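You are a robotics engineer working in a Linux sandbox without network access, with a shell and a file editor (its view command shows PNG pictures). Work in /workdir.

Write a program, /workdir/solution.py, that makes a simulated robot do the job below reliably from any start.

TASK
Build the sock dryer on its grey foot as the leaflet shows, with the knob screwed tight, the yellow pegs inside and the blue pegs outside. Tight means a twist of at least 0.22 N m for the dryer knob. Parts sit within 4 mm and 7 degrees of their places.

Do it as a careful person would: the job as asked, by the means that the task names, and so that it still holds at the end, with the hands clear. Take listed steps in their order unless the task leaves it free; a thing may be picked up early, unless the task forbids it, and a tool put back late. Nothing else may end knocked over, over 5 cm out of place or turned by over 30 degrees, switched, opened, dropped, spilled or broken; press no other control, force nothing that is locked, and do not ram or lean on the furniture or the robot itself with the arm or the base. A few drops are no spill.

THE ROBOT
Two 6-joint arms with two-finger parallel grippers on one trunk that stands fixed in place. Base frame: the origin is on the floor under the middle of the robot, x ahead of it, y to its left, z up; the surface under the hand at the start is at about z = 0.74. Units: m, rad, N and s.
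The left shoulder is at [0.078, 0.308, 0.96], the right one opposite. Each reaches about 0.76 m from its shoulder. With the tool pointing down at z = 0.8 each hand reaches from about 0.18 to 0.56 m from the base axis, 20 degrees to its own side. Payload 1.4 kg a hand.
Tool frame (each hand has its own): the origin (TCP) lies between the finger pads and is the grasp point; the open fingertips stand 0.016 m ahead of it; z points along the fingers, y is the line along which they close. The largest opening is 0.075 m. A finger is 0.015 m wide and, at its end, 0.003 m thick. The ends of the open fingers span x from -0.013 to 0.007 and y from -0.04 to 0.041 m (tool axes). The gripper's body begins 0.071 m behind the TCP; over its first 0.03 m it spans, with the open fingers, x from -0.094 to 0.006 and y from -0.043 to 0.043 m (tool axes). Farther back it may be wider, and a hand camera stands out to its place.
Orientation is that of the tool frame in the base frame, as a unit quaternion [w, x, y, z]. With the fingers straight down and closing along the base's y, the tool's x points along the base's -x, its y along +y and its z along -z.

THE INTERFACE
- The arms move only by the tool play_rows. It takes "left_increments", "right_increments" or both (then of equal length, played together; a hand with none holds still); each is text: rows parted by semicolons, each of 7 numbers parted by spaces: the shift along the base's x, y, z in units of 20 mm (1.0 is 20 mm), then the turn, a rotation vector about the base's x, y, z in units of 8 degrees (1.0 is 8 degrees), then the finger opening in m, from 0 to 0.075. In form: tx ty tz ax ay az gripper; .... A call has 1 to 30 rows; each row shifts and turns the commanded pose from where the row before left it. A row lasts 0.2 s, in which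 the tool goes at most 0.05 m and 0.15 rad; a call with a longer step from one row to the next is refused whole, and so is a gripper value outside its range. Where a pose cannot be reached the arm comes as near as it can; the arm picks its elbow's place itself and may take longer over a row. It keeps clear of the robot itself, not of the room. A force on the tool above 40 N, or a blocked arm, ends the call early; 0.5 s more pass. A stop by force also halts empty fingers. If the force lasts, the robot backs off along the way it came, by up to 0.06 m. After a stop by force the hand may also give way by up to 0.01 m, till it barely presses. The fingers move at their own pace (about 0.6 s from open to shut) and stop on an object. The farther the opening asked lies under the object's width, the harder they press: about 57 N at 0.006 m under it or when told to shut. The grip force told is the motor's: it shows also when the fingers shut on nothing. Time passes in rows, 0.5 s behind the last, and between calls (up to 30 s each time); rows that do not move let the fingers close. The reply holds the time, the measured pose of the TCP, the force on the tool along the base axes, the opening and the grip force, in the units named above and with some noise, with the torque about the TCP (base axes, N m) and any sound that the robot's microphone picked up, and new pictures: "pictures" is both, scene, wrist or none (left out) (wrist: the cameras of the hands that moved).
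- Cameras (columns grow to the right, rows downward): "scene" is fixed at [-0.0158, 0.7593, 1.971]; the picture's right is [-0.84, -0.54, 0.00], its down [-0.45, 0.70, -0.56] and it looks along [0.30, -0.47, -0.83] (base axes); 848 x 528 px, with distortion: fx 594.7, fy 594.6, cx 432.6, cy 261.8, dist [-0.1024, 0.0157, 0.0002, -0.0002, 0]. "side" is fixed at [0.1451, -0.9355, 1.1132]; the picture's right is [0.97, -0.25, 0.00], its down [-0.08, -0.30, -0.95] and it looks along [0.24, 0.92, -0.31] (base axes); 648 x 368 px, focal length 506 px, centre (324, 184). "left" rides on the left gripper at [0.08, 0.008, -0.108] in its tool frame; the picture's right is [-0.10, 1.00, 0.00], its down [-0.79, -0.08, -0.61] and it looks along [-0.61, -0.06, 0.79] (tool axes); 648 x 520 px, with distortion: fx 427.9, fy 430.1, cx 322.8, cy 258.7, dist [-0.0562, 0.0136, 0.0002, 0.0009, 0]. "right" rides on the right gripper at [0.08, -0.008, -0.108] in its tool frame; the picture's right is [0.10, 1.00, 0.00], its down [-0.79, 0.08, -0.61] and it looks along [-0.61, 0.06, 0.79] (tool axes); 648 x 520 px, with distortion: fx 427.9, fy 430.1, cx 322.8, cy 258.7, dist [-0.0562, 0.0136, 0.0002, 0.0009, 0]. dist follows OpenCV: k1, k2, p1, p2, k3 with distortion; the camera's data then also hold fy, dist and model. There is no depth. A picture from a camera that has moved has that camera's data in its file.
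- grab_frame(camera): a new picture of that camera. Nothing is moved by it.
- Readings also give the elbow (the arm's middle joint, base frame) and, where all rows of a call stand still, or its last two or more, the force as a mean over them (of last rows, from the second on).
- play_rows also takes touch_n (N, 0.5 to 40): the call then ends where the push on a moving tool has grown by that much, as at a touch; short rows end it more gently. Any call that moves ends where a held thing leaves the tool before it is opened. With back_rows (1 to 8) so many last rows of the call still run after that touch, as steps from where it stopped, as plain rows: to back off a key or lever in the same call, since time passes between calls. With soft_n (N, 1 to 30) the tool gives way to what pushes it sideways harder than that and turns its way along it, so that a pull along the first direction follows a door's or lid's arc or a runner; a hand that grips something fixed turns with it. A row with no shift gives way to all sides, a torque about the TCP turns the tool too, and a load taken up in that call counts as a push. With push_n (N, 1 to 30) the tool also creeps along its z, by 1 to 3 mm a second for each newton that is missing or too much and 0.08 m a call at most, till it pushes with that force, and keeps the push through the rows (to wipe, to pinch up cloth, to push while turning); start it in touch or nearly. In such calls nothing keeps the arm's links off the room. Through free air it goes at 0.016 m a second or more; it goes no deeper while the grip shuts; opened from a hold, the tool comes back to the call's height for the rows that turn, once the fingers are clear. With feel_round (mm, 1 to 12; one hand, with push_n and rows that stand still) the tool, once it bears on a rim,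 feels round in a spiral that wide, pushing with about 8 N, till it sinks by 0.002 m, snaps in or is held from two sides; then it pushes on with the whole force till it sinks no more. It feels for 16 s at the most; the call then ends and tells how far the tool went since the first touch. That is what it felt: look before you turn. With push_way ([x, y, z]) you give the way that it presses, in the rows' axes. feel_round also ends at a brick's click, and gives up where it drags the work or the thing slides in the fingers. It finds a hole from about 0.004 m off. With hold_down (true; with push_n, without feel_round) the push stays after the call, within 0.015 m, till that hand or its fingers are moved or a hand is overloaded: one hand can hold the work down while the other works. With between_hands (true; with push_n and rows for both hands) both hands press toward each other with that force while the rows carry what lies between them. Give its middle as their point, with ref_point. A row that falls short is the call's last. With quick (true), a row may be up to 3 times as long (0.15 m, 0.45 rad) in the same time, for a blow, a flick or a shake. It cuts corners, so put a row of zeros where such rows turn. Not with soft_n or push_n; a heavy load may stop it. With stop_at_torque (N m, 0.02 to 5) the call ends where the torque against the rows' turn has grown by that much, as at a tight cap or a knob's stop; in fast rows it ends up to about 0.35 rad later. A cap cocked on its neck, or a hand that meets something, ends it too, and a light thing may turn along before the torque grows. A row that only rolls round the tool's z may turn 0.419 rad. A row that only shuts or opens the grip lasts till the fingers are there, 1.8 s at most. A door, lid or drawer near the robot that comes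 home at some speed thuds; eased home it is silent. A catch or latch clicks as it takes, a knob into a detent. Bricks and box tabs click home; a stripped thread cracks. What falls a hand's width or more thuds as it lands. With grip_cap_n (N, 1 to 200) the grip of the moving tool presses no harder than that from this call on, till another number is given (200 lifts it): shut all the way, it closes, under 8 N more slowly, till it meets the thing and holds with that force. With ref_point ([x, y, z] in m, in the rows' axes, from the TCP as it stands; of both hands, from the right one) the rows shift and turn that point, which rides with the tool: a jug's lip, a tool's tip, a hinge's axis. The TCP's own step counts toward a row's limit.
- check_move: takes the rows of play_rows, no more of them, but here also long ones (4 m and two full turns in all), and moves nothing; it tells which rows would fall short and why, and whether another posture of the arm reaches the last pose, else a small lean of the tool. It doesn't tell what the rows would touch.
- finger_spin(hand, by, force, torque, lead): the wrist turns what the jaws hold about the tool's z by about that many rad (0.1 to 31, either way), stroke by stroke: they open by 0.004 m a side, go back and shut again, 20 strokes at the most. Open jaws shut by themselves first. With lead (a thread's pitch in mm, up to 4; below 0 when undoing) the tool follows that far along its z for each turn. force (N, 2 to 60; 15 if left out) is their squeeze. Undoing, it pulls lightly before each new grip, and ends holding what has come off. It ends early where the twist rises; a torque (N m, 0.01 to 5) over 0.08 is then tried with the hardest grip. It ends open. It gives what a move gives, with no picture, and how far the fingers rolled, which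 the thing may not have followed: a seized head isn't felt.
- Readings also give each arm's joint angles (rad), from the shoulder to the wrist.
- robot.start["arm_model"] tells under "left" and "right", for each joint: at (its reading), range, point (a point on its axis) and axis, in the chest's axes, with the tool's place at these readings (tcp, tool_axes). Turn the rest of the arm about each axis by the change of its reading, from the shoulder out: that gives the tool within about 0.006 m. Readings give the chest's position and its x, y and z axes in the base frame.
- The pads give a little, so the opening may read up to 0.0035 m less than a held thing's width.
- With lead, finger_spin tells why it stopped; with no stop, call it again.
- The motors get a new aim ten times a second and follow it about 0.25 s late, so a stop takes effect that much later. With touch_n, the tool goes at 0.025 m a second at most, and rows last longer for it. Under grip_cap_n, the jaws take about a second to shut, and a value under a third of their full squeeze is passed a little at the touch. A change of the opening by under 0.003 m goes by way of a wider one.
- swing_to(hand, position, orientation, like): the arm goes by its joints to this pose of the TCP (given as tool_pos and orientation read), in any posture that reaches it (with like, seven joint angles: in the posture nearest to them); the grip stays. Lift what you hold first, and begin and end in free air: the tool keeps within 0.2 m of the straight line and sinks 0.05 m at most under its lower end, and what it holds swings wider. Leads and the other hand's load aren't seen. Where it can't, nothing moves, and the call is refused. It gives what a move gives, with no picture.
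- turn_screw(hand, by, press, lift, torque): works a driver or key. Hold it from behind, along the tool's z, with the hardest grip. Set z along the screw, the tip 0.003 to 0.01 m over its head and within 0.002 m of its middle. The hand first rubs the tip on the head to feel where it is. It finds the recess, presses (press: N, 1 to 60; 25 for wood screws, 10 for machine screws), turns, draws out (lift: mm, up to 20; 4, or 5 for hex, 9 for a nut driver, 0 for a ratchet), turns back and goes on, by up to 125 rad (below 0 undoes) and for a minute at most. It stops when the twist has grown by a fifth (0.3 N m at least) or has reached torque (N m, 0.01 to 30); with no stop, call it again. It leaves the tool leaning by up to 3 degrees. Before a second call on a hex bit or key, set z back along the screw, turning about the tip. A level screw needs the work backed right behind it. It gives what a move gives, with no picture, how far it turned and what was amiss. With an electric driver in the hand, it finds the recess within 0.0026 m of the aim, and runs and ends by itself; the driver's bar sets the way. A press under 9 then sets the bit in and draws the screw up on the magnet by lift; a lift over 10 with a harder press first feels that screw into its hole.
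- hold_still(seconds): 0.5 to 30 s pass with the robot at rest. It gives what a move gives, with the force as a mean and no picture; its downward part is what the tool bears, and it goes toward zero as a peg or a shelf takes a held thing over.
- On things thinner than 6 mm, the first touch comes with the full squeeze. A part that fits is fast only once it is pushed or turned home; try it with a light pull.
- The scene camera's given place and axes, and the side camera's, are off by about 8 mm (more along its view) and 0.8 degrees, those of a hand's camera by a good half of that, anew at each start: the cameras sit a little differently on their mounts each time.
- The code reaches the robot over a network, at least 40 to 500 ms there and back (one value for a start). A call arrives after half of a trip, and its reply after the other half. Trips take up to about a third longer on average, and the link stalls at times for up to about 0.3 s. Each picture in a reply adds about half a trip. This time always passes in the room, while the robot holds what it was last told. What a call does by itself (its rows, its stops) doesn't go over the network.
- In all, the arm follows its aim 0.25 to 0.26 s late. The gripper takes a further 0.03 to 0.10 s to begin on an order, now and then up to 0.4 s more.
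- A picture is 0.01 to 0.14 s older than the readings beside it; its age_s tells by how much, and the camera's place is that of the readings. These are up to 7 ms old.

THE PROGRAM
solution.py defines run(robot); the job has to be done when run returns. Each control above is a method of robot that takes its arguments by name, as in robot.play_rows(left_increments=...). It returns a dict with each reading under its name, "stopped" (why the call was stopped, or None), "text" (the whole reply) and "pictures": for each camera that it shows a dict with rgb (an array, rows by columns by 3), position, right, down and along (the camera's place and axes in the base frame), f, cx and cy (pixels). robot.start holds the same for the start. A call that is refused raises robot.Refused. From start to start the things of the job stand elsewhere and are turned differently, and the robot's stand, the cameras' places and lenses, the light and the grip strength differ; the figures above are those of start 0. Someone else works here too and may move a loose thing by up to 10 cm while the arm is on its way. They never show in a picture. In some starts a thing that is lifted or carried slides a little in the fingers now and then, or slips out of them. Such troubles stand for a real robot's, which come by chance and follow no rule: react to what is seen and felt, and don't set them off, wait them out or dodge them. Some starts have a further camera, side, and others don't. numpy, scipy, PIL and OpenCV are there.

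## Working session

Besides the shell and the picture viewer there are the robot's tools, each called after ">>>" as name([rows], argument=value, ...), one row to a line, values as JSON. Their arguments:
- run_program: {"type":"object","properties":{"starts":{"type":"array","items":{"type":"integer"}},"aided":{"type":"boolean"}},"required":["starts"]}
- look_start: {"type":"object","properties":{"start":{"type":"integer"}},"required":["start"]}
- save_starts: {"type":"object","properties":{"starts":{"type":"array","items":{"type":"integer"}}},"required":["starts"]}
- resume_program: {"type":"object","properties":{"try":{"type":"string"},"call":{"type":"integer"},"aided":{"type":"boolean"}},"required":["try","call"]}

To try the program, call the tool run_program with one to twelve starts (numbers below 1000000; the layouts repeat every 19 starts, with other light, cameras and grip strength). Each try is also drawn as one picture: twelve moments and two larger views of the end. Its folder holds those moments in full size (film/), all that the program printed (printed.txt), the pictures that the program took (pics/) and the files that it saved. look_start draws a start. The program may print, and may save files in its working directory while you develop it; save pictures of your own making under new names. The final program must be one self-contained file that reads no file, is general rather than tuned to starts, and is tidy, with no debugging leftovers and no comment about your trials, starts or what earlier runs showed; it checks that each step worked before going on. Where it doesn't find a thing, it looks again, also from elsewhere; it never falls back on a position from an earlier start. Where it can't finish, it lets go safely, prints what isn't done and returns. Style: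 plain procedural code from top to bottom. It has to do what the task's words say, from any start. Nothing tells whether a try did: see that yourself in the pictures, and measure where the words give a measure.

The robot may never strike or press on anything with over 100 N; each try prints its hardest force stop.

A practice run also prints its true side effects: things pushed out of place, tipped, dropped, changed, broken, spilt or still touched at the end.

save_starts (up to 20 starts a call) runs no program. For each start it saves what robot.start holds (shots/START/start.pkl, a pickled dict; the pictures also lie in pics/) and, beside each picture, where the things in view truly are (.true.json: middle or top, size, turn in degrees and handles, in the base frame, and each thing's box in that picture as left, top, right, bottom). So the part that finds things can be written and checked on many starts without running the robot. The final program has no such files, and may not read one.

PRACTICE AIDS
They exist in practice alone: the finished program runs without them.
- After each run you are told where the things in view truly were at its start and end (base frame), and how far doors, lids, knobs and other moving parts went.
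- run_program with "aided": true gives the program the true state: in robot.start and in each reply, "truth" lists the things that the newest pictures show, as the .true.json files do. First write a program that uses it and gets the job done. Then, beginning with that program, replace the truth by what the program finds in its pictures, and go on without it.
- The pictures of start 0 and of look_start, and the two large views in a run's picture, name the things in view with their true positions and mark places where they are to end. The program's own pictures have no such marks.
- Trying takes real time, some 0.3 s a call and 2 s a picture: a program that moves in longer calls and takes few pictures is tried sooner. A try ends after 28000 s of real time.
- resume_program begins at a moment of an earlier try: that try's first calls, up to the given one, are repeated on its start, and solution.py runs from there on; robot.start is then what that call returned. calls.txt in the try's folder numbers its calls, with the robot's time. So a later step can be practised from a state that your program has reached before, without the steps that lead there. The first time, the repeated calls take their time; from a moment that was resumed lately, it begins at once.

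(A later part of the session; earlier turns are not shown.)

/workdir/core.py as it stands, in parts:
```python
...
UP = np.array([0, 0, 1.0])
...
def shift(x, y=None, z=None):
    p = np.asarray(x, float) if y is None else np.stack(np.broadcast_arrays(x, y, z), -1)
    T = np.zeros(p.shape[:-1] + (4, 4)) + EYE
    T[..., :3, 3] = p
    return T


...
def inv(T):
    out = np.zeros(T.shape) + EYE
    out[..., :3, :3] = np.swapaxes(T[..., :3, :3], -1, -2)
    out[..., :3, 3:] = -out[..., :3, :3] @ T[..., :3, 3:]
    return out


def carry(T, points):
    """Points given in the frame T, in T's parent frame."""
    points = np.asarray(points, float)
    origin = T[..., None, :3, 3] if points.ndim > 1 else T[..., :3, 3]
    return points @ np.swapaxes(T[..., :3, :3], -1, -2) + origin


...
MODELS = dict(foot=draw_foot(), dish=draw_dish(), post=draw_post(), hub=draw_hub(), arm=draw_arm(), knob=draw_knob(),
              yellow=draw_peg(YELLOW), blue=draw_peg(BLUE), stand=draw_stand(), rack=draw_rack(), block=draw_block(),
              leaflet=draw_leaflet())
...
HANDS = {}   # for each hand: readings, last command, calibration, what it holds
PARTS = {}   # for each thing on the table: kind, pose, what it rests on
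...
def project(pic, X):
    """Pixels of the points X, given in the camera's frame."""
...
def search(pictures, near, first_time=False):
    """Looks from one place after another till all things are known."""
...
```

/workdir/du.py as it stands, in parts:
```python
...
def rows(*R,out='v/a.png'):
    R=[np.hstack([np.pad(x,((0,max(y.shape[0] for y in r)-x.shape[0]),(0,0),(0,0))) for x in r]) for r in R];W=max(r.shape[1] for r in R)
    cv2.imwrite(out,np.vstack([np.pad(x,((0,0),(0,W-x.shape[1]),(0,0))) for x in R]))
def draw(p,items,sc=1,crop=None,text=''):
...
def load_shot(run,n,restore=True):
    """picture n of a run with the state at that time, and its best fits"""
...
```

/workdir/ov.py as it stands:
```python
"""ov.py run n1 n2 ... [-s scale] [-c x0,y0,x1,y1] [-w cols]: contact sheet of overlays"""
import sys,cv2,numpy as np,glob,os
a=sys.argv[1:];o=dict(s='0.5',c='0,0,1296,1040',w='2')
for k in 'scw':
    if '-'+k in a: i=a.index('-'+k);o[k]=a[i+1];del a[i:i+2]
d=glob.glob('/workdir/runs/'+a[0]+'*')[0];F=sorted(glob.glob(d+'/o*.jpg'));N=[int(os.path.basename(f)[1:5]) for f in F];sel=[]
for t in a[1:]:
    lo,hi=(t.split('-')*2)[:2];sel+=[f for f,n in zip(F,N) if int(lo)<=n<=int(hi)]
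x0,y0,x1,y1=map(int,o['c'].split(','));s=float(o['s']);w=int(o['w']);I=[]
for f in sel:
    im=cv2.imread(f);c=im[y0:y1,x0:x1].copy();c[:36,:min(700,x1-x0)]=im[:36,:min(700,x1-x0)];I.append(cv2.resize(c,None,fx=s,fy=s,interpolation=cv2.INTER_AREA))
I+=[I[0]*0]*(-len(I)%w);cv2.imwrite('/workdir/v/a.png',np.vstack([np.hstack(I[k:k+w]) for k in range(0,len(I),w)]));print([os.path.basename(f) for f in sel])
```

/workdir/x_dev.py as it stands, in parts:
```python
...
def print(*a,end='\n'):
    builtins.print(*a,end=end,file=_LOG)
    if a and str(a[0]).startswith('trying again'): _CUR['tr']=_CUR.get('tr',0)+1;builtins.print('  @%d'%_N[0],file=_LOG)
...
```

>>> run_program(starts=[106,107,108,109,110,111,112,113,114,115,116,117])

```text
start 106: the program ran to its end; ended at 1297 s after 769 calls; force stops 0; side effects: none; picture: runs/025_start106/film.png
truly, at the start (base frame, m): dryer foot middle [0.43, 0.008, 0.766], turned 93.0 degrees; drip dish middle [0.266, 0.265, 0.753], turned -88.0 degrees; square post middle [0.487, 0.196, 0.855], turned -102.0 degrees; dryer hub middle [0.244, 0.085, 0.751], turned 32.0 degrees; dryer arm middle [0.181, -0.346, 0.759], turned -90.0 degrees; yellow sock peg middle [0.455, -0.303, 0.788], turned -96.0 degrees; blue sock peg middle [0.503, -0.309, 0.788], turned -96.0 degrees; dryer arm middle [0.339, -0.475, 0.746], turned -134.0 degrees; yellow sock peg middle [0.45, -0.349, 0.788], turned -96.0 degrees; blue sock peg middle [0.498, -0.354, 0.788], turned -96.0 degrees; dryer arm middle [0.255, -0.221, 0.749], turned 35.0 degrees; yellow sock peg middle [0.493, -0.4, 0.788], turned -96.0 degrees; blue sock peg middle [0.445, -0.395, 0.788], turned -96.0 degrees; dryer arm middle [0.392, -0.164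, 0.749], turned -99.0 degrees; yellow sock peg middle [0.488, -0.446, 0.788], turned -96.0 degrees; blue sock peg middle [0.44, -0.441, 0.788], turned -96.0 degrees
truly, at the end (base frame, m): dryer foot middle [0.286, 0.021, 0.766], turned 89.0 degrees; drip dish middle [0.286, 0.021, 0.771], turned -89.0 degrees; square post middle [0.285, 0.021, 0.865], turned 179.0 degrees; dryer hub middle [0.285, 0.021, 0.944], turned 88.0 degrees; dryer arm middle [0.351, 0.017, 0.95], turned -5.0 degrees; yellow sock peg middle [0.223, 0.024, 0.945], turned -2.0 degrees; blue sock peg middle [0.288, 0.123, 0.945], turned -91.0 degrees; dryer arm middle [0.283, -0.044, 0.95], turned -92.0 degrees; yellow sock peg middle [0.287, 0.083, 0.945], turned 89.0 degrees; blue sock peg middle [0.387, 0.014, 0.945], turned -2.0 degrees; dryer arm middle [0.22, 0.024, 0.95], turned 178.0 degrees; yellow sock peg middle [0.347, 0.017, 0.945], turned -5.0 degrees; blue sock peg middle [0.183, 0.025, 0.945], turned -2.0 degrees; dryer arm middle [0.287, 0.087, 0.95], turned 89.0 degrees; yellow sock peg middle [0.283, -0.04, 0.945], turned 89.0 degrees; blue sock peg middle [0.282, -0.08, 0.945], turned 89.0 degrees
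step end calls 769 cpu 108 troubles 1

start 107: the program ran to its end; ended at 1494 s after 740 calls; force stops 0; side effects: none; picture: runs/025_start107/film.png
truly, at the start (base frame, m): dryer foot middle [0.284, 0.062, 0.766], turned -38.0 degrees; drip dish middle [0.294, 0.362, 0.753], turned -92.0 degrees; square post middle [0.477, 0.25, 0.855], turned -97.0 degrees; dryer hub middle [0.46, 0.471, 0.751], turned 93.0 degrees; dryer arm middle [0.211, -0.099, 0.749], turned -177.0 degrees; yellow sock peg middle [0.437, -0.18, 0.788], turned -93.0 degrees; blue sock peg middle [0.485, -0.183, 0.788], turned -93.0 degrees; dryer arm middle [0.427, -0.446, 0.749], turned 101.0 degrees; yellow sock peg middle [0.434, -0.226, 0.788], turned -93.0 degrees; blue sock peg middle [0.482, -0.229, 0.788], turned -93.0 degrees; dryer arm middle [0.314, -0.3, 0.759], turned -92.0 degrees; yellow sock peg middle [0.479, -0.274, 0.788], turned -93.0 degrees; blue sock peg middle [0.432, -0.272, 0.788], turned -93.0 degrees; dryer arm middle [0.461, -0.114, 0.749], turned 7.0 degrees; yellow sock peg middle [0.477, -0.32, 0.788], turned -93.0 degrees; blue sock peg middle [0.429, -0.318, 0.788], turned -93.0 degrees
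truly, at the end (base frame, m): dryer foot middle [0.281, 0.023, 0.766], turned -2.0 degrees; drip dish middle [0.281, 0.023, 0.771], turned -10.0 degrees; square post middle [0.281, 0.023, 0.865], turned -92.0 degrees; dryer hub middle [0.28, 0.022, 0.944], turned -92.0 degrees; dryer arm middle [0.285, 0.088, 0.95], turned 86.0 degrees; yellow sock peg middle [0.278, -0.039, 0.945], turned -92.0 degrees; blue sock peg middle [0.276, -0.079, 0.945], turned -92.0 degrees; dryer arm middle [0.346, 0.021, 0.95], turned -1.0 degrees; yellow sock peg middle [0.219, 0.026, 0.945], turned -2.0 degrees; blue sock peg middle [0.179, 0.027, 0.945], turned -2.0 degrees; dryer arm middle [0.277, -0.043, 0.95], turned -92.0 degrees; yellow sock peg middle [0.342, 0.021, 0.945], turned -1.0 degrees; blue sock peg middle [0.382, 0.02, 0.945], turned -1.0 degrees; dryer arm middle [0.215, 0.025, 0.95], turned 178.0 degrees; yellow sock peg middle [0.284, 0.085, 0.945], turned -94.0 degrees; blue sock peg middle [0.287, 0.124, 0.945], turned 88.0 degrees
step end calls 740 cpu 118 troubles 1

start 108: the program ran to its end; ended at 1381 s after 711 calls; force stops 0; side effects: none; picture: runs/025_start108/film.png
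truly, at the start (base frame, m): dryer foot middle [0.385, 0.147, 0.766], turned 41.0 degrees; drip dish middle [0.389, 0.435, 0.753], turned -97.0 degrees; square post middle [0.58, 0.392, 0.855], turned -83.0 degrees; dryer hub middle [0.68, 0.53, 0.751], turned 62.0 degrees; dryer arm middle [0.285, -0.212, 0.759], turned -101.0 degrees; yellow sock peg middle [0.527, -0.155, 0.788], turned -88.0 degrees; blue sock peg middle [0.574, -0.153, 0.788], turned -88.0 degrees; dryer arm middle [0.433, -0.032, 0.749], turned 177.0 degrees; yellow sock peg middle [0.528, -0.201, 0.788], turned -88.0 degrees; blue sock peg middle [0.576, -0.199, 0.788], turned -88.0 degrees; dryer arm middle [0.379, -0.23, 0.759], turned -101.0 degrees; yellow sock peg middle [0.577, -0.245, 0.788], turned -88.0 degrees; blue sock peg middle [0.529, -0.247, 0.788], turned -88.0 degrees; dryer arm middle [0.427, -0.238, 0.759], turned -101.0 degrees; yellow sock peg middle [0.579, -0.291, 0.788], turned -88.0 degrees; blue sock peg middle [0.531, -0.293, 0.788], turned -88.0 degrees
truly, at the end (base frame, m): dryer foot middle [0.297, 0.028, 0.766], turned -3.0 degrees; drip dish middle [0.296, 0.029, 0.771], turned -101.0 degrees; square post middle [0.297, 0.028, 0.865], turned -92.0 degrees; dryer hub middle [0.297, 0.029, 0.944], turned -93.0 degrees; dryer arm middle [0.294, -0.037, 0.95], turned -92.0 degrees; yellow sock peg middle [0.235, 0.032, 0.945], turned -3.0 degrees; blue sock peg middle [0.398, 0.023, 0.945], turned -3.0 degrees; dryer arm middle [0.3, 0.094, 0.95], turned 88.0 degrees; yellow sock peg middle [0.294, -0.033, 0.945], turned -94.0 degrees; blue sock peg middle [0.301, 0.131, 0.945], turned -94.0 degrees; dryer arm middle [0.231, 0.032, 0.95], turned 178.0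 degrees; yellow sock peg middle [0.359, 0.025, 0.945], turned -1.0 degrees; blue sock peg middle [0.195, 0.033, 0.945], turned -3.0 degrees; dryer arm middle [0.362, 0.025, 0.95], turned -3.0 degrees; yellow sock peg middle [0.3, 0.091, 0.945], turned -93.0 degrees; blue sock peg middle [0.292, -0.073, 0.945], turned -92.0 degrees
step end calls 711 cpu 189 troubles 5

start 109: the program ran to its end; ended at 1201 s after 687 calls; force stops 0; side effects: none; picture: runs/025_start109/film.png
truly, at the start (base frame, m): dryer foot middle [0.336, 0.098, 0.766], turned -158.0 degrees; drip dish middle [0.267, 0.354, 0.753], turned -89.0 degrees; square post middle [0.462, 0.257, 0.855], turned -102.0 degrees; dryer hub middle [0.442, 0.423, 0.751], turned 31.0 degrees; dryer arm middle [0.249, -0.079, 0.749], turned 6.0 degrees; yellow sock peg middle [0.391, -0.178, 0.788], turned -90.0 degrees; blue sock peg middle [0.439, -0.178, 0.788], turned -90.0 degrees; dryer arm middle [0.203, -0.266, 0.759], turned -95.0 degrees; yellow sock peg middle [0.391, -0.224, 0.788], turned -90.0 degrees; blue sock peg middle [0.439, -0.224, 0.788], turned -90.0 degrees; dryer arm middle [0.486, -0.071, 0.749], turned 5.0 degrees; yellow sock peg middle [0.439, -0.27, 0.788], turned -90.0 degrees; blue sock peg middle [0.391, -0.27, 0.788], turned -90.0 degrees; dryer arm middle [0.603, -0.347, 0.749], turned 135.0 degrees; yellow sock peg middle [0.439, -0.316, 0.788], turned -90.0 degrees; blue sock peg middle [0.391, -0.316, 0.788], turned -90.0 degrees
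truly, at the end (base frame, m): dryer foot middle [0.287, 0.026, 0.766], turned 180.0 degrees; drip dish middle [0.286, 0.027, 0.771], turned -90.0 degrees; square post middle [0.286, 0.026, 0.865], turned 180.0 degrees; dryer hub middle [0.286, 0.026, 0.944], turned -89.0 degrees; dryer arm middle [0.22, 0.025, 0.95], turned -179.0 degrees; yellow sock peg middle [0.286, 0.088, 0.945], turned -89.0 degrees; blue sock peg middle [0.184, 0.025, 0.945], turned 0.0 degrees; dryer arm middle [0.352, 0.027, 0.95], turned 1.0 degrees; yellow sock peg middle [0.287, -0.036, 0.945], turned -89.0 degrees; blue sock peg middle [0.285, 0.128, 0.945], turned -87.0 degrees; dryer arm middle [0.287, -0.04, 0.95], turned -89.0 degrees; yellow sock peg middle [0.348, 0.027, 0.945], turned 1.0 degrees; blue sock peg middle [0.287, -0.076, 0.945], turned -88.0 degrees; dryer arm middle [0.286, 0.092, 0.95], turned 91.0 degrees; yellow sock peg middle [0.224, 0.026, 0.945], turned -1.0 degrees; blue sock peg middle [0.388, 0.027, 0.945], turned 1.0 degrees
step end calls 687 cpu 120 troubles 2

start 110: the program ran to its end; ended at 1530 s after 758 calls; force stops 0; side effects: none; picture: runs/025_start110/film.png
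truly, at the start (base frame, m): dryer foot middle [0.456, -0.092, 0.766], turned 89.0 degrees; drip dish middle [0.282, 0.287, 0.753], turned -94.0 degrees; square post middle [0.476, 0.22, 0.855], turned -97.0 degrees; dryer hub middle [0.275, 0.073, 0.751], turned 13.0 degrees; dryer arm middle [0.341, -0.083, 0.749], turned -93.0 degrees; yellow sock peg middle [0.421, -0.239, 0.788], turned -88.0 degrees; blue sock peg middle [0.469, -0.237, 0.788], turned -88.0 degrees; dryer arm middle [0.188, -0.051, 0.749], turned -65.0 degrees; yellow sock peg middle [0.423, -0.285, 0.788], turned -88.0 degrees; blue sock peg middle [0.471, -0.283, 0.788], turned -88.0 degrees; dryer arm middle [0.547, -0.423, 0.749], turned 33.0 degrees; yellow sock peg middle [0.473, -0.329, 0.788], turned -88.0 degrees; blue sock peg middle [0.425, -0.331, 0.788], turned -88.0 degrees; dryer arm middle [0.317, -0.465, 0.749], turned -149.0 degrees; yellow sock peg middle [0.474, -0.375, 0.788], turned -88.0 degrees; blue sock peg middle [0.427, -0.377, 0.788], turned -88.0 degrees
truly, at the end (base frame, m): dryer foot middle [0.303, 0.025, 0.766], turned 86.0 degrees; drip dish middle [0.303, 0.025, 0.771], turned -15.0 degrees; square post middle [0.303, 0.025, 0.865], turned 175.0 degrees; dryer hub middle [0.303, 0.025, 0.944], turned -6.0 degrees; dryer arm middle [0.296, -0.04, 0.95], turned -96.0 degrees; yellow sock peg middle [0.242, 0.033, 0.945], turned -8.0 degrees; blue sock peg middle [0.202, 0.039, 0.945], turned -8.0 degrees; dryer arm middle [0.238, 0.034, 0.95], turned 171.0 degrees; yellow sock peg middle [0.364, 0.02, 0.945], turned -4.0 degrees; blue sock peg middle [0.405, 0.016, 0.945], turned -4.0 degrees; dryer arm middle [0.368, 0.019, 0.95], turned -4.0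 degrees; yellow sock peg middle [0.309, 0.087, 0.945], turned 84.0 degrees; blue sock peg middle [0.292, -0.076, 0.945], turned 84.0 degrees; dryer arm middle [0.309, 0.09, 0.95], turned 84.0 degrees; yellow sock peg middle [0.296, -0.037, 0.945], turned 83.0 degrees; blue sock peg middle [0.313, 0.127, 0.945], turned 85.0 degrees
step end calls 758 cpu 115 troubles 3

start 111: the program ran to its end; ended at 1380 s after 766 calls; force stops 0; side effects: none; picture: runs/025_start111/film.png
truly, at the start (base frame, m): dryer foot middle [0.432, -0.027, 0.766], turned -98.0 degrees; drip dish middle [0.334, 0.234, 0.753], turned -86.0 degrees; square post middle [0.523, 0.158, 0.855], turned -94.0 degrees; dryer hub middle [0.511, 0.314, 0.751], turned -165.0 degrees; dryer arm middle [0.422, -0.152, 0.749], turned -165.0 degrees; yellow sock peg middle [0.467, -0.271, 0.788], turned -84.0 degrees; blue sock peg middle [0.515, -0.266, 0.788], turned -84.0 degrees; dryer arm middle [0.273, -0.014, 0.749], turned 23.0 degrees; yellow sock peg middle [0.472, -0.317, 0.788], turned -84.0 degrees; blue sock peg middle [0.52, -0.312, 0.788], turned -84.0 degrees; dryer arm middle [0.306, -0.361, 0.759], turned -71.0 degrees; yellow sock peg middle [0.525, -0.358, 0.788], turned -84.0 degrees; blue sock peg middle [0.477, -0.363, 0.788], turned -84.0 degrees; dryer arm middle [0.351, -0.346, 0.759], turned -71.0 degrees; yellow sock peg middle [0.53, -0.403, 0.788], turned -84.0 degrees; blue sock peg middle [0.482, -0.408, 0.788], turned -84.0 degrees
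truly, at the end (base frame, m): dryer foot middle [0.303, 0.02, 0.766], turned -88.0 degrees; drip dish middle [0.303, 0.019, 0.771], turned -83.0 degrees; square post middle [0.303, 0.02, 0.865], turned -88.0 degrees; dryer hub middle [0.303, 0.02, 0.944], turned -179.0 degrees; dryer arm middle [0.304, -0.046, 0.95], turned -89.0 degrees; yellow sock peg middle [0.241, 0.019, 0.945], turned 2.0 degrees; blue sock peg middle [0.201, 0.018, 0.945], turned 2.0 degrees; dryer arm middle [0.237, 0.019, 0.95], turned -178.0 degrees; yellow sock peg middle [0.305, -0.042, 0.945], turned 91.0 degrees; blue sock peg middle [0.405, 0.022, 0.945], turned 1.0 degrees; dryer arm middle [0.368, 0.021, 0.95], turned 1.0 degrees; yellow sock peg middle [0.365, 0.022, 0.945], turned 1.0 degrees; blue sock peg middle [0.306, -0.082, 0.945], turned -89.0 degrees; dryer arm middle [0.302, 0.086, 0.95], turned 91.0 degrees; yellow sock peg middle [0.302, 0.082, 0.945], turned 91.0 degrees; blue sock peg middle [0.301, 0.122, 0.945], turned 92.0 degrees
step end calls 766 cpu 108 troubles 9

start 112: the program ran to its end; ended at 1182 s after 674 calls; force stops 0; side effects: none; picture: runs/025_start112/film.png
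truly, at the start (base frame, m): dryer foot middle [0.411, 0.066, 0.766], turned -157.0 degrees; drip dish middle [0.275, 0.326, 0.753], turned -81.0 degrees; square post middle [0.481, 0.246, 0.855], turned -93.0 degrees; dryer hub middle [0.464, 0.382, 0.751], turned -91.0 degrees; dryer arm middle [0.237, -0.404, 0.749], turned -1.0 degrees; yellow sock peg middle [0.402, -0.166, 0.788], turned -93.0 degrees; blue sock peg middle [0.45, -0.168, 0.788], turned -93.0 degrees; dryer arm middle [0.201, -0.145, 0.749], turned -1.0 degrees; yellow sock peg middle [0.399, -0.212, 0.788], turned -93.0 degrees; blue sock peg middle [0.447, -0.214, 0.788], turned -93.0 degrees; dryer arm middle [0.427, -0.504, 0.749], turned 58.0 degrees; yellow sock peg middle [0.445, -0.26, 0.788], turned -93.0 degrees; blue sock peg middle [0.397, -0.257, 0.788], turned -93.0 degrees; dryer arm middle [0.325, -0.296, 0.759], turned -90.0 degrees; yellow sock peg middle [0.442, -0.306, 0.788], turned -93.0 degrees; blue sock peg middle [0.394, -0.303, 0.788], turned -93.0 degrees
truly, at the end (base frame, m): dryer foot middle [0.294, 0.02, 0.766], turned 178.0 degrees; drip dish middle [0.294, 0.02, 0.771], turned -84.0 degrees; square post middle [0.294, 0.02, 0.865], turned -92.0 degrees; dryer hub middle [0.294, 0.02, 0.944], turned -92.0 degrees; dryer arm middle [0.229, 0.02, 0.95], turned -180.0 degrees; yellow sock peg middle [0.295, 0.082, 0.945], turned -89.0 degrees; blue sock peg middle [0.294, 0.122, 0.945], turned -91.0 degrees; dryer arm middle [0.36, 0.017, 0.95], turned -2.0 degrees; yellow sock peg middle [0.291, -0.042, 0.945], turned -93.0 degrees; blue sock peg middle [0.193, 0.02, 0.945], turned -2.0 degrees; dryer arm middle [0.294, 0.085, 0.95], turned 91.0 degrees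; yellow sock peg middle [0.356, 0.018, 0.945], turned -2.0 degrees; blue sock peg middle [0.289, -0.082, 0.945], turned -93.0 degrees; dryer arm middle [0.291, -0.046, 0.95], turned -93.0 degrees; yellow sock peg middle [0.233, 0.02, 0.945], turned 0.0 degrees; blue sock peg middle [0.397, 0.015, 0.945], turned -2.0 degrees
step end calls 674 cpu 129 troubles 0

start 113: the program ran to its end; ended at 1405 s after 787 calls; force stops 0; side effects: none; picture: runs/025_start113/film.png
truly, at the start (base frame, m): dryer foot middle [0.447, 0.067, 0.766], turned -110.0 degrees; drip dish middle [0.333, 0.31, 0.753], turned -90.0 degrees; square post middle [0.512, 0.265, 0.855], turned -82.0 degrees; dryer hub middle [0.545, 0.386, 0.751], turned 27.0 degrees; dryer arm middle [0.296, -0.349, 0.749], turned -5.0 degrees; yellow sock peg middle [0.506, -0.214, 0.788], turned -85.0 degrees; blue sock peg middle [0.554, -0.21, 0.788], turned -85.0 degrees; dryer arm middle [0.376, -0.131, 0.749], turned 103.0 degrees; yellow sock peg middle [0.511, -0.26, 0.788], turned -85.0 degrees; blue sock peg middle [0.559, -0.256, 0.788], turned -85.0 degrees; dryer arm middle [0.372, -0.319, 0.759], turned -120.0 degrees; yellow sock peg middle [0.563, -0.301, 0.788], turned -85.0 degrees; blue sock peg middle [0.515, -0.306, 0.788], turned -85.0 degrees; dryer arm middle [0.304, 0.079, 0.749], turned -108.0 degrees; yellow sock peg middle [0.567, -0.347, 0.788], turned -85.0 degrees; blue sock peg middle [0.52, -0.352, 0.788], turned -85.0 degrees
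truly, at the end (base frame, m): dryer foot middle [0.295, 0.041, 0.766], turned -92.0 degrees; drip dish middle [0.296, 0.042, 0.771], turned -1.0 degrees; square post middle [0.296, 0.041, 0.865], turned 178.0 degrees; dryer hub middle [0.296, 0.041, 0.944], turned -2.0 degrees; dryer arm middle [0.231, 0.047, 0.95], turned 174.0 degrees; yellow sock peg middle [0.234, 0.047, 0.945], turned -4.0 degrees; blue sock peg middle [0.195, 0.051, 0.945], turned -6.0 degrees; dryer arm middle [0.361, 0.036, 0.95], turned -6.0 degrees; yellow sock peg middle [0.294, -0.02, 0.945], turned -92.0 degrees; blue sock peg middle [0.398, 0.032, 0.945], turned -5.0 degrees; dryer arm middle [0.294, -0.024, 0.95], turned -92.0 degrees; yellow sock peg middle [0.357, 0.036, 0.945], turned -4.0 degrees; blue sock peg middle [0.291, 0.143, 0.945], turned 92.0 degrees; dryer arm middle [0.294, 0.107, 0.95], turned 93.0 degrees; yellow sock peg middle [0.294, 0.103, 0.945], turned 92.0 degrees; blue sock peg middle [0.292, -0.061, 0.945], turned 89.0 degrees
step end calls 787 cpu 116 troubles 2

start 114: the program ran to its end; ended at 1171 s after 638 calls; force stops 0; side effects: none; picture: runs/025_start114/film.png
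truly, at the start (base frame, m): dryer foot middle [0.355, -0.033, 0.766], turned 170.0 degrees; drip dish middle [0.382, 0.398, 0.753], turned -97.0 degrees; square post middle [0.536, 0.207, 0.855], turned -96.0 degrees; dryer hub middle [0.607, 0.376, 0.751], turned 139.0 degrees; dryer arm middle [0.357, -0.398, 0.746], turned -96.0 degrees; yellow sock peg middle [0.514, -0.186, 0.788], turned -102.0 degrees; blue sock peg middle [0.561, -0.196, 0.788], turned -102.0 degrees; dryer arm middle [0.491, 0.091, 0.749], turned 71.0 degrees; yellow sock peg middle [0.504, -0.231, 0.788], turned -102.0 degrees; blue sock peg middle [0.551, -0.241, 0.788], turned -102.0 degrees; dryer arm middle [0.307, -0.246, 0.759], turned -89.0 degrees; yellow sock peg middle [0.542, -0.286, 0.788], turned -102.0 degrees; blue sock peg middle [0.495, -0.276, 0.788], turned -102.0 degrees; dryer arm middle [0.373, 0.107, 0.749], turned 69.0 degrees; yellow sock peg middle [0.532, -0.331, 0.788], turned -102.0 degrees; blue sock peg middle [0.485, -0.321, 0.788], turned -102.0 degrees
truly, at the end (base frame, m): dryer foot middle [0.297, 0.022, 0.766], turned 177.0 degrees; drip dish middle [0.296, 0.023, 0.771], turned -11.0 degrees; square post middle [0.297, 0.022, 0.865], turned -93.0 degrees; dryer hub middle [0.296, 0.022, 0.944], turned 86.0 degrees; dryer arm middle [0.362, 0.017, 0.95], turned -4.0 degrees; yellow sock peg middle [0.291, -0.04, 0.945], turned -95.0 degrees; blue sock peg middle [0.305, 0.124, 0.945], turned -95.0 degrees; dryer arm middle [0.302, 0.088, 0.95], turned 85.0 degrees; yellow sock peg middle [0.235, 0.027, 0.945], turned -4.0 degrees; blue sock peg middle [0.398, 0.014, 0.945], turned -4.0 degrees; dryer arm middle [0.291, -0.043, 0.95], turned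 -94.0 degrees; yellow sock peg middle [0.302, 0.084, 0.945], turned -95.0 degrees; blue sock peg middle [0.195, 0.03, 0.945], turned -5.0 degrees; dryer arm middle [0.231, 0.027, 0.95], turned 176.0 degrees; yellow sock peg middle [0.358, 0.017, 0.945], turned -5.0 degrees; blue sock peg middle [0.288, -0.08, 0.945], turned -95.0 degrees
step end calls 638 cpu 95 troubles 1

start 115: the program ran to its end; ended at 719 s after 334 calls; force stops 0; side effects: none; picture: runs/025_start115/film.png
truly, at the start (base frame, m): dryer foot middle [0.344, 0.102, 0.766], turned 12.0 degrees; drip dish middle [0.319, 0.38, 0.753], turned -85.0 degrees; square post middle [0.538, 0.398, 0.855], turned -109.0 degrees; dryer hub middle [0.536, 0.276, 0.751], turned -140.0 degrees; dryer arm middle [0.232, -0.213, 0.759], turned -106.0 degrees; yellow sock peg middle [0.505, -0.101, 0.788], turned -103.0 degrees; blue sock peg middle [0.551, -0.112, 0.788], turned -103.0 degrees; dryer arm middle [0.404, -0.102, 0.749], turned -133.0 degrees; yellow sock peg middle [0.494, -0.146, 0.788], turned -103.0 degrees; blue sock peg middle [0.541, -0.157, 0.788], turned -103.0 degrees; dryer arm middle [0.324, -0.241, 0.759], turned -106.0 degrees; yellow sock peg middle [0.53, -0.202, 0.788], turned -103.0 degrees; blue sock peg middle [0.483, -0.191, 0.788], turned -103.0 degrees; dryer arm middle [0.368, -0.048, 0.749], turned 30.0 degrees; yellow sock peg middle [0.519, -0.247, 0.788], turned -103.0 degrees; blue sock peg middle [0.473, -0.235, 0.788], turned -103.0 degrees
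truly, at the end (base frame, m): dryer foot middle [0.29, 0.031, 0.766], turned -1.0 degrees; drip dish middle [0.29, 0.03, 0.771], turned -86.0 degrees; square post middle [0.292, -0.025, 0.775], turned -41.0 degrees; dryer hub middle [0.536, 0.276, 0.751], turned -140.0 degrees; dryer arm middle [0.232, -0.213, 0.759], turned -106.0 degrees; yellow sock peg middle [0.505, -0.101, 0.788], turned -103.0 degrees; blue sock peg middle [0.551, -0.112, 0.788], turned -103.0 degrees; dryer arm middle [0.404, -0.102, 0.749], turned -133.0 degrees; yellow sock peg middle [0.494, -0.146, 0.788], turned -103.0 degrees; blue sock peg middle [0.541, -0.157, 0.788], turned -103.0 degrees; dryer arm middle [0.324, -0.241, 0.759], turned -106.0 degrees; yellow sock peg middle [0.53, -0.202, 0.788], turned -103.0 degrees; blue sock peg middle [0.483, -0.191, 0.788], turned -103.0 degrees; dryer arm middle [0.387, -0.356, 0.749], turned 0.0 degrees; yellow sock peg middle [0.519, -0.247, 0.788], turned -103.0 degrees; blue sock peg middle [0.473, -0.235, 0.788], turned -103.0 degrees
step post 1 calls 334 cpu 124 troubles 20

start 116: the program ran to its end; ended at 1246 s after 680 calls; force stops 0; side effects: none; picture: runs/025_start116/film.png
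truly, at the start (base frame, m): dryer foot middle [0.455, 0.058, 0.766], turned 142.0 degrees; drip dish middle [0.318, 0.337, 0.753], turned -94.0 degrees; square post middle [0.539, 0.274, 0.855], turned -75.0 degrees; dryer hub middle [0.501, 0.397, 0.751], turned 36.0 degrees; dryer arm middle [0.22, -0.305, 0.759], turned -86.0 degrees; yellow sock peg middle [0.487, -0.135, 0.788], turned -102.0 degrees; blue sock peg middle [0.534, -0.145, 0.788], turned -102.0 degrees; dryer arm middle [0.268, -0.301, 0.759], turned -86.0 degrees; yellow sock peg middle [0.477, -0.18, 0.788], turned -102.0 degrees; blue sock peg middle [0.524, -0.19, 0.788], turned -102.0 degrees; dryer arm middle [0.257, -0.049, 0.749], turned -162.0 degrees; yellow sock peg middle [0.515, -0.235, 0.788], turned -102.0 degrees; blue sock peg middle [0.468, -0.225, 0.788], turned -102.0 degrees; dryer arm middle [0.285, -0.141, 0.749], turned 167.0 degrees; yellow sock peg middle [0.506, -0.28, 0.788], turned -102.0 degrees; blue sock peg middle [0.459, -0.27, 0.788], turned -102.0 degrees
truly, at the end (base frame, m): dryer foot middle [0.293, 0.023, 0.766], turned -179.0 degrees; drip dish middle [0.293, 0.023, 0.771], turned -5.0 degrees; square post middle [0.292, 0.023, 0.865], turned -179.0 degrees; dryer hub middle [0.293, 0.023, 0.944], turned 1.0 degrees; dryer arm middle [0.358, 0.024, 0.95], turned 1.0 degrees; yellow sock peg middle [0.293, -0.039, 0.945], turned -89.0 degrees; blue sock peg middle [0.395, 0.024, 0.945], turned 179.0 degrees; dryer arm middle [0.293, -0.043, 0.95], turned -89.0 degrees; yellow sock peg middle [0.231, 0.022, 0.945], turned 1.0 degrees; blue sock peg middle [0.292, 0.125, 0.945], turned -89.0 degrees; dryer arm middle [0.227, 0.022, 0.95], turned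 -179.0 degrees; yellow sock peg middle [0.292, 0.085, 0.945], turned -89.0 degrees; blue sock peg middle [0.293, -0.079, 0.945], turned -90.0 degrees; dryer arm middle [0.292, 0.089, 0.95], turned 91.0 degrees; yellow sock peg middle [0.355, 0.023, 0.945], turned 1.0 degrees; blue sock peg middle [0.191, 0.021, 0.945], turned 1.0 degrees
step end calls 680 cpu 115 troubles 1

start 117: the program ran to its end; ended at 1217 s after 652 calls; force stops 0; side effects: none; picture: runs/025_start117/film.png
truly, at the start (base frame, m): dryer foot middle [0.319, 0.019, 0.766], turned 94.0 degrees; drip dish middle [0.269, 0.45, 0.753], turned -95.0 degrees; square post middle [0.475, 0.347, 0.855], turned -111.0 degrees; dryer hub middle [0.654, 0.347, 0.751], turned 57.0 degrees; dryer arm middle [0.2, -0.202, 0.759], turned -74.0 degrees; yellow sock peg middle [0.429, -0.114, 0.788], turned -95.0 degrees; blue sock peg middle [0.477, -0.118, 0.788], turned -95.0 degrees; dryer arm middle [0.246, -0.188, 0.759], turned -74.0 degrees; yellow sock peg middle [0.424, -0.16, 0.788], turned -95.0 degrees; blue sock peg middle [0.472, -0.164, 0.788], turned -95.0 degrees; dryer arm middle [0.386, 0.171, 0.749], turned 32.0 degrees; yellow sock peg middle [0.468, -0.21, 0.788], turned -95.0 degrees; blue sock peg middle [0.42, -0.205, 0.788], turned -95.0 degrees; dryer arm middle [0.424, -0.346, 0.749], turned 169.0 degrees; yellow sock peg middle [0.464, -0.256, 0.788], turned -95.0 degrees; blue sock peg middle [0.416, -0.251, 0.788], turned -95.0 degrees
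truly, at the end (base frame, m): dryer foot middle [0.289, -0.001, 0.766], turned 88.0 degrees; drip dish middle [0.289, 0.0, 0.771], turned -94.0 degrees; square post middle [0.289, -0.001, 0.865], turned 178.0 degrees; dryer hub middle [0.289, -0.001, 0.944], turned -2.0 degrees; dryer arm middle [0.224, 0.002, 0.95], turned 178.0 degrees; yellow sock peg middle [0.286, -0.062, 0.945], turned -92.0 degrees; blue sock peg middle [0.293, 0.102, 0.945], turned -92.0 degrees; dryer arm middle [0.286, -0.066, 0.95], turned -92.0 degrees; yellow sock peg middle [0.227, 0.002, 0.945], turned -3.0 degrees; blue sock peg middle [0.187, 0.003, 0.945], turned -2.0 degrees; dryer arm middle [0.355, -0.003, 0.95], turned -2.0 degrees; yellow sock peg middle [0.292, 0.062, 0.945], turned -92.0 degrees; blue sock peg middle [0.285, -0.102, 0.945], turned -92.0 degrees; dryer arm middle [0.291, 0.065, 0.95], turned 88.0 degrees; yellow sock peg middle [0.351, -0.003, 0.945], turned -2.0 degrees; blue sock peg middle [0.391, -0.004, 0.945], turned 177.0 degrees
step end calls 652 cpu 111 troubles 1
```

```bash
cd /workdir && awk '!/@/' runs/025_start115/log.txt | uniq -c | sed -n 1,60p | cut -c1-170; for s in 106 107 108 109 110 111 113 114 116 117; do echo "-- $s: $(grep -h -A1 'trying again' runs/025_start$s/log.txt | sed 's/trying again: //' | tr -d '\n' | sed 's/--//g' | cut -c1-700)"; done
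```

```text
      1 == step the foot call 15 pics 12 cpu 24
      1 aside arm2 right 0.6
      1 == step dish 1 call 61 pics 17 cpu 28
      1 take dish left 0.3
      1 
      1   peck dish l [-0.2 -0.2 36.3]    [ 1.7 -1.9 34.8] [ 1. -3.  7.]
      1   draw dish l [-0.6 -4.3 37.5]    [ 0.2  2.3 31.1] [ 0. -4. -1.]    [-1.5 -0.8 18.5] [ 2. -3. -2.]
      1   push    [-0.2  0.3  0.5] [2. 1. 4.]    align l 91 87 n41 [ 0.6 -0.   0.7  0.2  0.1 -0. ]
      1   home [-0.9  0.6  0.2]
      1     check dish 91 95 [-0.9  0.  -0.8]
      1 == step post 1 call 91 pics 22 cpu 29
      1 take post left 0.7
      1     align l 80 0 n0     align r 76 78 n38 [ 1.8  1.7  0.1 -0.1 -0.   0. ]
      1     align l 81 0 n0     align r 66 66 n31 [-2.3  4.6 -2.8  0.4  0.1  0.2]
      1 
      1   peck post l [ 7.7 -7.3 49.3]    [ 12.2 -33.4  48.2] [-1.  2. 15.]
      1   sway 2    [  8.2 -28.7  48.2] [ 1. -1.  5.]    [  9.6 -32.3  48.3] [ 0. -0. 14.]  SLID post [ 3.  0. -0.  1.  9. -2.] 86
      1     align l 86 0 n0     align r 72 66 n33 [ -0.8  -6.5 -10.8   0.1   0.1  -0.3]
      1 
      1   peck post l [ 3.5 -7.4 45.6]    [  5.7 -24.9  44. ] [-1.  2. 13.]
      1   draw post l [ 1.1  7.4 41.4]    [-27.6 -10.2  36.8] [ 1. -0. -0.]    [-13.4  16.4  25.3] [-0. -1.  0.]
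      1   sway 2    [-9.3 15.1 13.8] [ 3. -2. -1.]
      1   out    [-3.3  2.3 44.9] [-1.  1. -2.]  SLID post [ 7. -0.  8.  0.  7. -1.] 76
      1     align l 76 0 n0     align r 96 94 n45 [ 1.  -5.3 -7.4  0.   0.3  1.8]
      1 
      1   peck post l [-6.4 12.9 34.4]    [-7.4 13.  20.6] [-1.  1.  1.]
      1   sway 2    [-11.1   9.   11.1] [2. 0. 0.]
      1   out    [-2.4  2.9 43.2] [-1.  0. -1.]    align l 82 0 n0 
      1   peck post l [-1.3  5.2 36.8]    [-0.8 -0.8 29.8] [-0.  2.  3.]
      1   push    [  4.5 -30.9  26. ] [-1.  0. 10.]
      1   sway 3    [-12.7   8.9   8.7] [ 2. -1.  1.]
      1   sway 3    [-2.8 -2.2 -1.2] [ 2. -0.  1.]  SLID post [ 2. -0.  0.  0. 15. -0.] 72
      1     align l 72 0 n0   home [ -4.6  25.6 -17.7]
      1     check post unseen
      1     check post 92 16 [-0.  -0.1  1.1]
      2     check post unseen
      1 trying again: cannot see the foot
      1 take post left 0.2
      1 trying again: the post is not where it was
      1 take post right 1.6
      1   moved [ -2. -14.   6.  -4.  -0.  -1.]
      1 trying again: the post lies otherwise than thought
      1 take post right 1.6
      1   meet [ 2.  1. -1.  1. -1. -0.] 77
      1   SLID post [-5. -0.  2. -0.  2.  0.] 76
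      1     align l 78 95 n33 [ 2.3 -0.4 -0.1  0.1 -0.  -0.3]
      1     align l 77 94 n33 [ 0.1  0.3 -0.3  0.1 -0.   0. ]
      1     align r 82 97 n45 [ 0.2  0.2  0.  -0.1  0.1  0.1]
      1 
      1   peck post l [-18.6  14.7  54.5]    [-17.7  14.   51.2] [-1.  2. 27.]
      1   sway 2    [-16.6  11.9  54.6] [-2.  1. 16.]    [-17.4  13.8  51.1] [-2.  2. 29.]  SLID post [ 5.  0.  5.  1. -0. -1.] 81
      1     align l 81 92 n30 [ 0.5  0.8  1.8  0.  -0.  -0.1]
      1     align r 71 88 n43 [ 0.1 -1.1 -3.1 -0.2  0.1 -0.1]
      1 
      1   peck post l [-19.9  14.2  54.1]    [-19.4  14.2  51.7] [-4.  1. 28.]
      1   draw post l [ 7.3 14.6 48.3]    [ 1.9  6.1 46.5] [ 1.  6. -2.]    [ 4.2  6.7 46.2] [ 2. -1.  5.]    [ 6.7  0.7 45.2] [-0. -1. 12.]
      1   sway 2    [ 8.9  3.2 39.3] [-2.  3. -2.]    [11.9  0.3 39.3] [ 1. -1.  9.]
      1   out    [ 4.8  3.7 42.2] [-2.  3. -2.]  SLID post [ 0.  0. -0. -1.  8.  1.] 74
      1     align l 74 98 n17     align r 85 48 n21     align r 99 84 n32 [-0.8 -1.5 -6.6  0.  -0.1 -1.1]
      1 
-- 106: the arm3 is not where it was  @350
-- 107: the arm0 slipped out of the right hand  @195
-- 108: the block is not where it was  @108the hub is not where it was  @147no way to hand the arm0 over  @274the arm3 sits otherwise in the fingers than thought  @323the arm3 sits otherwise in the fingers than thought  @329
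-- 109: the dish is not where it was  @57the arm1 is not where it was  @306
-- 110: the arm2 is not where it was  @37the arm2 is not where it was  @56the arm3 sits otherwise in the fingers than thought  @299
-- 111: the arm2 is not where it was  @24could not grip the arm0  @180could not grip the arm0  @213could not grip the arm0  @221could not grip the arm0  @231the arm0 has shifted in the fingers  @243the arm0 is not where it was  @253could not grip the arm0  @265no way to hand the arm0 over  @282
-- 113: the knob is not where it was  @27the dish is not where it was  @94
-- 114: the arm1 sits otherwise in the fingers than thought  @220
-- 116: the arm2 slipped out of the right hand  @28
-- 117: the arm3 is not where it was  @260
```

```bash
cd /workdir && cat > tx.py <<'E'
import sys,re,glob
d=glob.glob('/workdir/runs/'+sys.argv[1]+'*')[0];a,b=map(int,sys.argv[2:4]);h=sys.argv[4]
for l in open(d+'/texts.txt'):
    n=int(l.split()[0])
    if a<=n<=b:
        g=lambda k:(re.search(h+'_'+k+r': ([^|]*)',l) or [0,''])[1].strip().replace(', ',' ')
        head=re.match(r'\d+ \w+ \{.*?\}',l)[0].replace('_increments','').replace("'",'').replace('play_rows','').replace(', pictures: none','')
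        rest=' '.join(x.strip() for x in l[len(re.match(r'\d+ \w+ \{.*?\}',l)[0]):].split('|') if not re.match(r'\s*(left_|right_|chest|clock|pictures|$)',x))
        print(head[:40],g('tool_pos'),g('ft_force'),g('joint angles'),rest[:150] if 'grab' not in head else '')
E
python tx.py 025_start115 101 126 left; python ov.py 025_start115 103-135 -s 0.3 -w 4
```

```text
101  {pictures: none, left: 2} [0.5365 0.3944 0.9118] [-2.1 -0.5 -1.8] [-0.223 0.625 0.0 1.29 0.82 1.358 -0.515] left joints allow a turn about the tool's z of: [1.571, -2.618]
102  {pictures: none, left: 1} [0.5368 0.3941 0.9122] [0.1 0.0 0.6] [-0.223 0.625 0.0 1.288 0.82 1.358 -0.515] left joints allow a turn about the tool's z of: [1.571, -2.618]
103  {pictures: none, left: 9} [0.5342 0.3932 0.961] [-3.2 -0.7 -2.9] [-0.223 0.627 0.0 1.087 1.033 1.36 -0.515] left joints allow a turn about the tool's z of: [1.571, -2.618]
104 grab_frame {camera: left}    
105  {pictures: none, left: 25} [0.2955 0.0326 0.9709] [2.5 -1.1 2.1] [0.791 0.131 0.0 1.728 0.942 1.278 -0.716] left joints allow a turn about the tool's z of: [1.222, -2.967]
106 grab_frame {camera: left}    
107  {pictures: none, right: 23} [0.2953 0.0325 0.9709] [2.2 0.2 0.6] [0.791 0.131 0.0 1.728 0.942 1.278 -0.716] right joints allow a turn about the tool's z of: [3.316, -0.873]
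108  {pictures: none, right: 1} [0.2952 0.0325 0.9709] [2.4 -1.6 0.4] [0.791 0.131 0.0 1.728 0.942 1.278 -0.717] right joints allow a turn about the tool's z of: [3.316, -0.873]
109 grab_frame {camera: right}    
110  {pictures: none, left: 4} [0.2966 0.0371 0.9703] [1.1 -1.0 6.7] [0.771 0.103 0.0 1.768 0.909 1.26 -0.719] left joints allow a turn about the tool's z of: [1.222, -2.967]
111 grab_frame {camera: left}    
112  {pictures: none, right: 16} [0.2968 0.0368 0.9702] [1.6 -0.9 4.7] [0.771 0.101 0.0 1.77 0.908 1.258 -0.719] right joints allow a turn about the tool's z of: [2.094, -2.269]
113 grab_frame {camera: right}    
114  {pictures: none, left: 5} [0.2959 0.0398 0.9695] [1.9 -0.7 8.7] [0.756 0.063 0.0 1.824 0.86 1.234 -0.726] left joints allow a turn about the tool's z of: [1.222, -2.967]
115  {pictures: none, left: 4} [0.2942 0.0382 0.9688] [-1.1 2.1 7.9] [0.763 0.059 0.0 1.833 0.85 1.232 -0.724] left joints allow a turn about the tool's z of: [1.222, -2.967]
116  {pictures: none, left: 4} [0.2944 0.0373 0.9691] [-0.5 2.4 8.0] [0.763 0.061 0.0 1.829 0.852 1.23 -0.728] left joints allow a turn about the tool's z of: [1.222, -2.967]
117  {pictures: none, left: 4} [0.2949 0.0366 0.9686] [-1.0 2.4 11.1] [0.763 0.066 0.0 1.826 0.852 1.23 -0.723] left joints allow a turn about the tool's z of: [1.222, -2.967]
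118  {pictures: none, left: 4} [0.295 0.0354 0.9688] [-1.1 3.1 12.1] [0.764 0.07 0.0 1.822 0.852 1.229 -0.726] left joints allow a turn about the tool's z of: [1.222, -2.967]
119  {pictures: none, left: 9} [0.2979 0.02 0.9664] [-0.9 2.1 14.7] [0.77 0.073 0.0 1.847 0.764 1.185 -0.716] left joints allow a turn about the tool's z of: [1.222, -2.967]
120  {pictures: none, left: 28} [0.2974 0.0207 0.967] [1.4 -0.9 5.3] [0.77 0.101 0.0 1.803 0.82 1.183 -0.737] left joints allow a turn about the tool's z of: [1.222, -2.967]
121  {pictures: none, left: 11} [0.298 0.023 0.9665] [0.0 -0.4 13.8] [0.761 0.068 0.0 1.852 0.768 1.182 -0.719] left joints allow a turn about the tool's z of: [1.222, -2.967]
122  {pictures: none, left: 6} [0.2961 0.0318 0.9678] [-1.4 0.3 -0.2] [0.757 0.072 0.0 1.831 0.827 1.203 -0.728] left joints allow a turn about the tool's z of: [1.222, -2.967]
123 grab_frame {camera: left}    
124  {pictures: none, right: 19} [0.2962 0.0321 0.9679] [-1.6 0.6 -0.8] [0.757 0.072 0.0 1.829 0.829 1.204 -0.728] right joints allow a turn about the tool's z of: [3.84, -0.349]
125 grab_frame {camera: right}    
126  {pictures: none, left: 4} [0.2932 0.0415 0.9671] [0.7 0.6 6.5] [0.71 -0.023 0.0 1.96 0.721 1.131 -0.737] left joints allow a turn about the tool's z of: [1.222, -2.967]
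['o0104.jpg', 'o0106.jpg', 'o0109.jpg', 'o0111.jpg', 'o0113.jpg', 'o0123.jpg', 'o0125.jpg']
```

View /workdir/v/a.png

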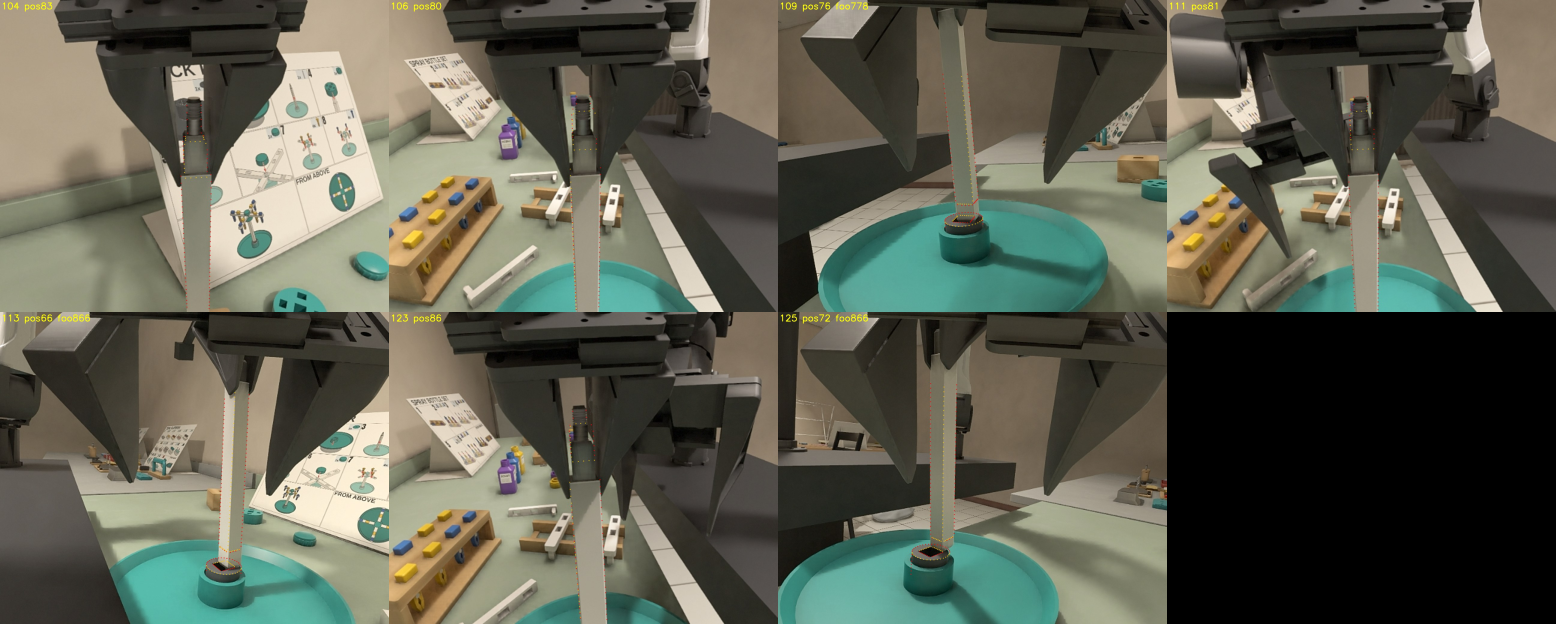

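```bash
cd /workdir && cat > t97.py <<'E'
from du import *
R=[]
for n in (98,104,109,113,125):
    try: p,F=load_shot('025_start115',n)
    except Exception as e: print(n,e);continue
    H=HANDS['left'];print(n,'post z %.4f foot z %.4f'%(PARTS['post']['T'][2,3],PARTS['foot']['T'][2,3]),{k:(round(f['match'],2),(f['T'][:3,3]*1e3).round(1),(f['guess'][:3,3]*1e3).round(1)) for k,f in F.items() if k[:3] in('pos','foo')})
    if n>100:
      for k,f in F.items():
        if k=='pos':
            c=f['T']@shift(UP*(0.177 if n==104 else 0))
            im=draw(p,[(MODELS['post' if j=='pos' else 'foot'],g['T'],g['cov']) for j,g in F.items() if j[:3] in('pos','foo')],4,text=str(n))
            uv=project(p,carry(inv(p['T']),c[:3,3]))*4;u,v=int(im.shape[1]-uv[0]),int(im.shape[0]-uv[1])
            R.append(im[max(v-220,0):v+220,u-190:u+190])
rows(R)
E
python t97.py; python tx.py 025_start115 92 100 left | cut -c1-130
```

```text
98 [Errno 2] No such file or directory: '/workdir/runs/025_start115/f0098.pkl'
104 post z 0.7942 foot z 0.7403 {'pos': (np.float64(0.84), array([543.3, 394.9, 781.3]), array([536.2, 392.9, 794.2]))}
109 post z 0.8070 foot z 0.7412 {'pos': (np.float64(0.77), array([295.5,  32.2, 806.9]), array([296. ,  34.4, 807. ])), 'foo7': (np.float64(0.79), array([291. ,  28.8, 741.1]), array([289.2,  27. , 741.1]))}
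113 post z 0.8061 foot z 0.7426 {'pos': (np.float64(0.67), array([300.6,  33. , 806.1]), array([296.5,  36.8, 806.1])), 'foo8': (np.float64(0.66), array([291.6,  26.5, 741.4]), array([297.6,  27.3, 742.6]))}
125 post z 0.8041 foot z 0.7505 {'pos': (np.float64(0.72), array([293.2,  42.8, 803.1]), array([293. ,  47.5, 804.1])), 'foo8': (np.float64(0.66), array([296.6,  25.3, 744.2]), array([290.4,  37.8, 749.6]))}
92  {pictures: none, left: 1} [0.2915 0.0315 0.819] [0.3 -0.5 -1.3] [0.958 0.616 0.0 1.686 0.869 1.625 -0.644] left joints allow a
93  {pictures: none, left: 24} [0.5219 0.4014 0.9596] [-6.1 -1.9 -1.7] [-0.244 0.531 0.0 1.253 0.923 1.354 -0.538] left joints all
94 grab_frame {camera: left}    
95  {pictures: none, left: 5} [0.5307 0.3956 0.9281] [-3.1 -0.5 0.8] [-0.229 0.583 0.0 1.292 0.85 1.356 -0.525] left joints allow 
96  {pictures: none, left: 2} [0.5299 0.3957 0.9245] [-4.4 0.5 0.0] [-0.23 0.593 0.0 1.286 0.859 1.354 -0.536] left joints allow a
97  {pictures: none, left: 2} [0.5301 0.3966 0.9249] [2.6 1.1 1.0] [-0.23 0.592 0.0 1.288 0.853 1.354 -0.534] left joints allow a 
98  {pictures: none, left: 4} [0.5348 0.3937 0.9107] [-2.6 -0.8 -0.7] [-0.222 0.621 0.0 1.295 0.822 1.363 -0.52] left joints allow
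99  {pictures: none, left: 3} [0.5395 0.394 0.9149] [-1.7 -1.0 -0.2] [-0.222 0.627 0.0 1.276 0.824 1.361 -0.52] left joints allow 
100  {pictures: none, left: 2} [0.5377 0.3923 0.9104] [5.6 1.9 0.2] [-0.218 0.623 0.0 1.299 0.81 1.36 -0.525] left joints allow a 
```

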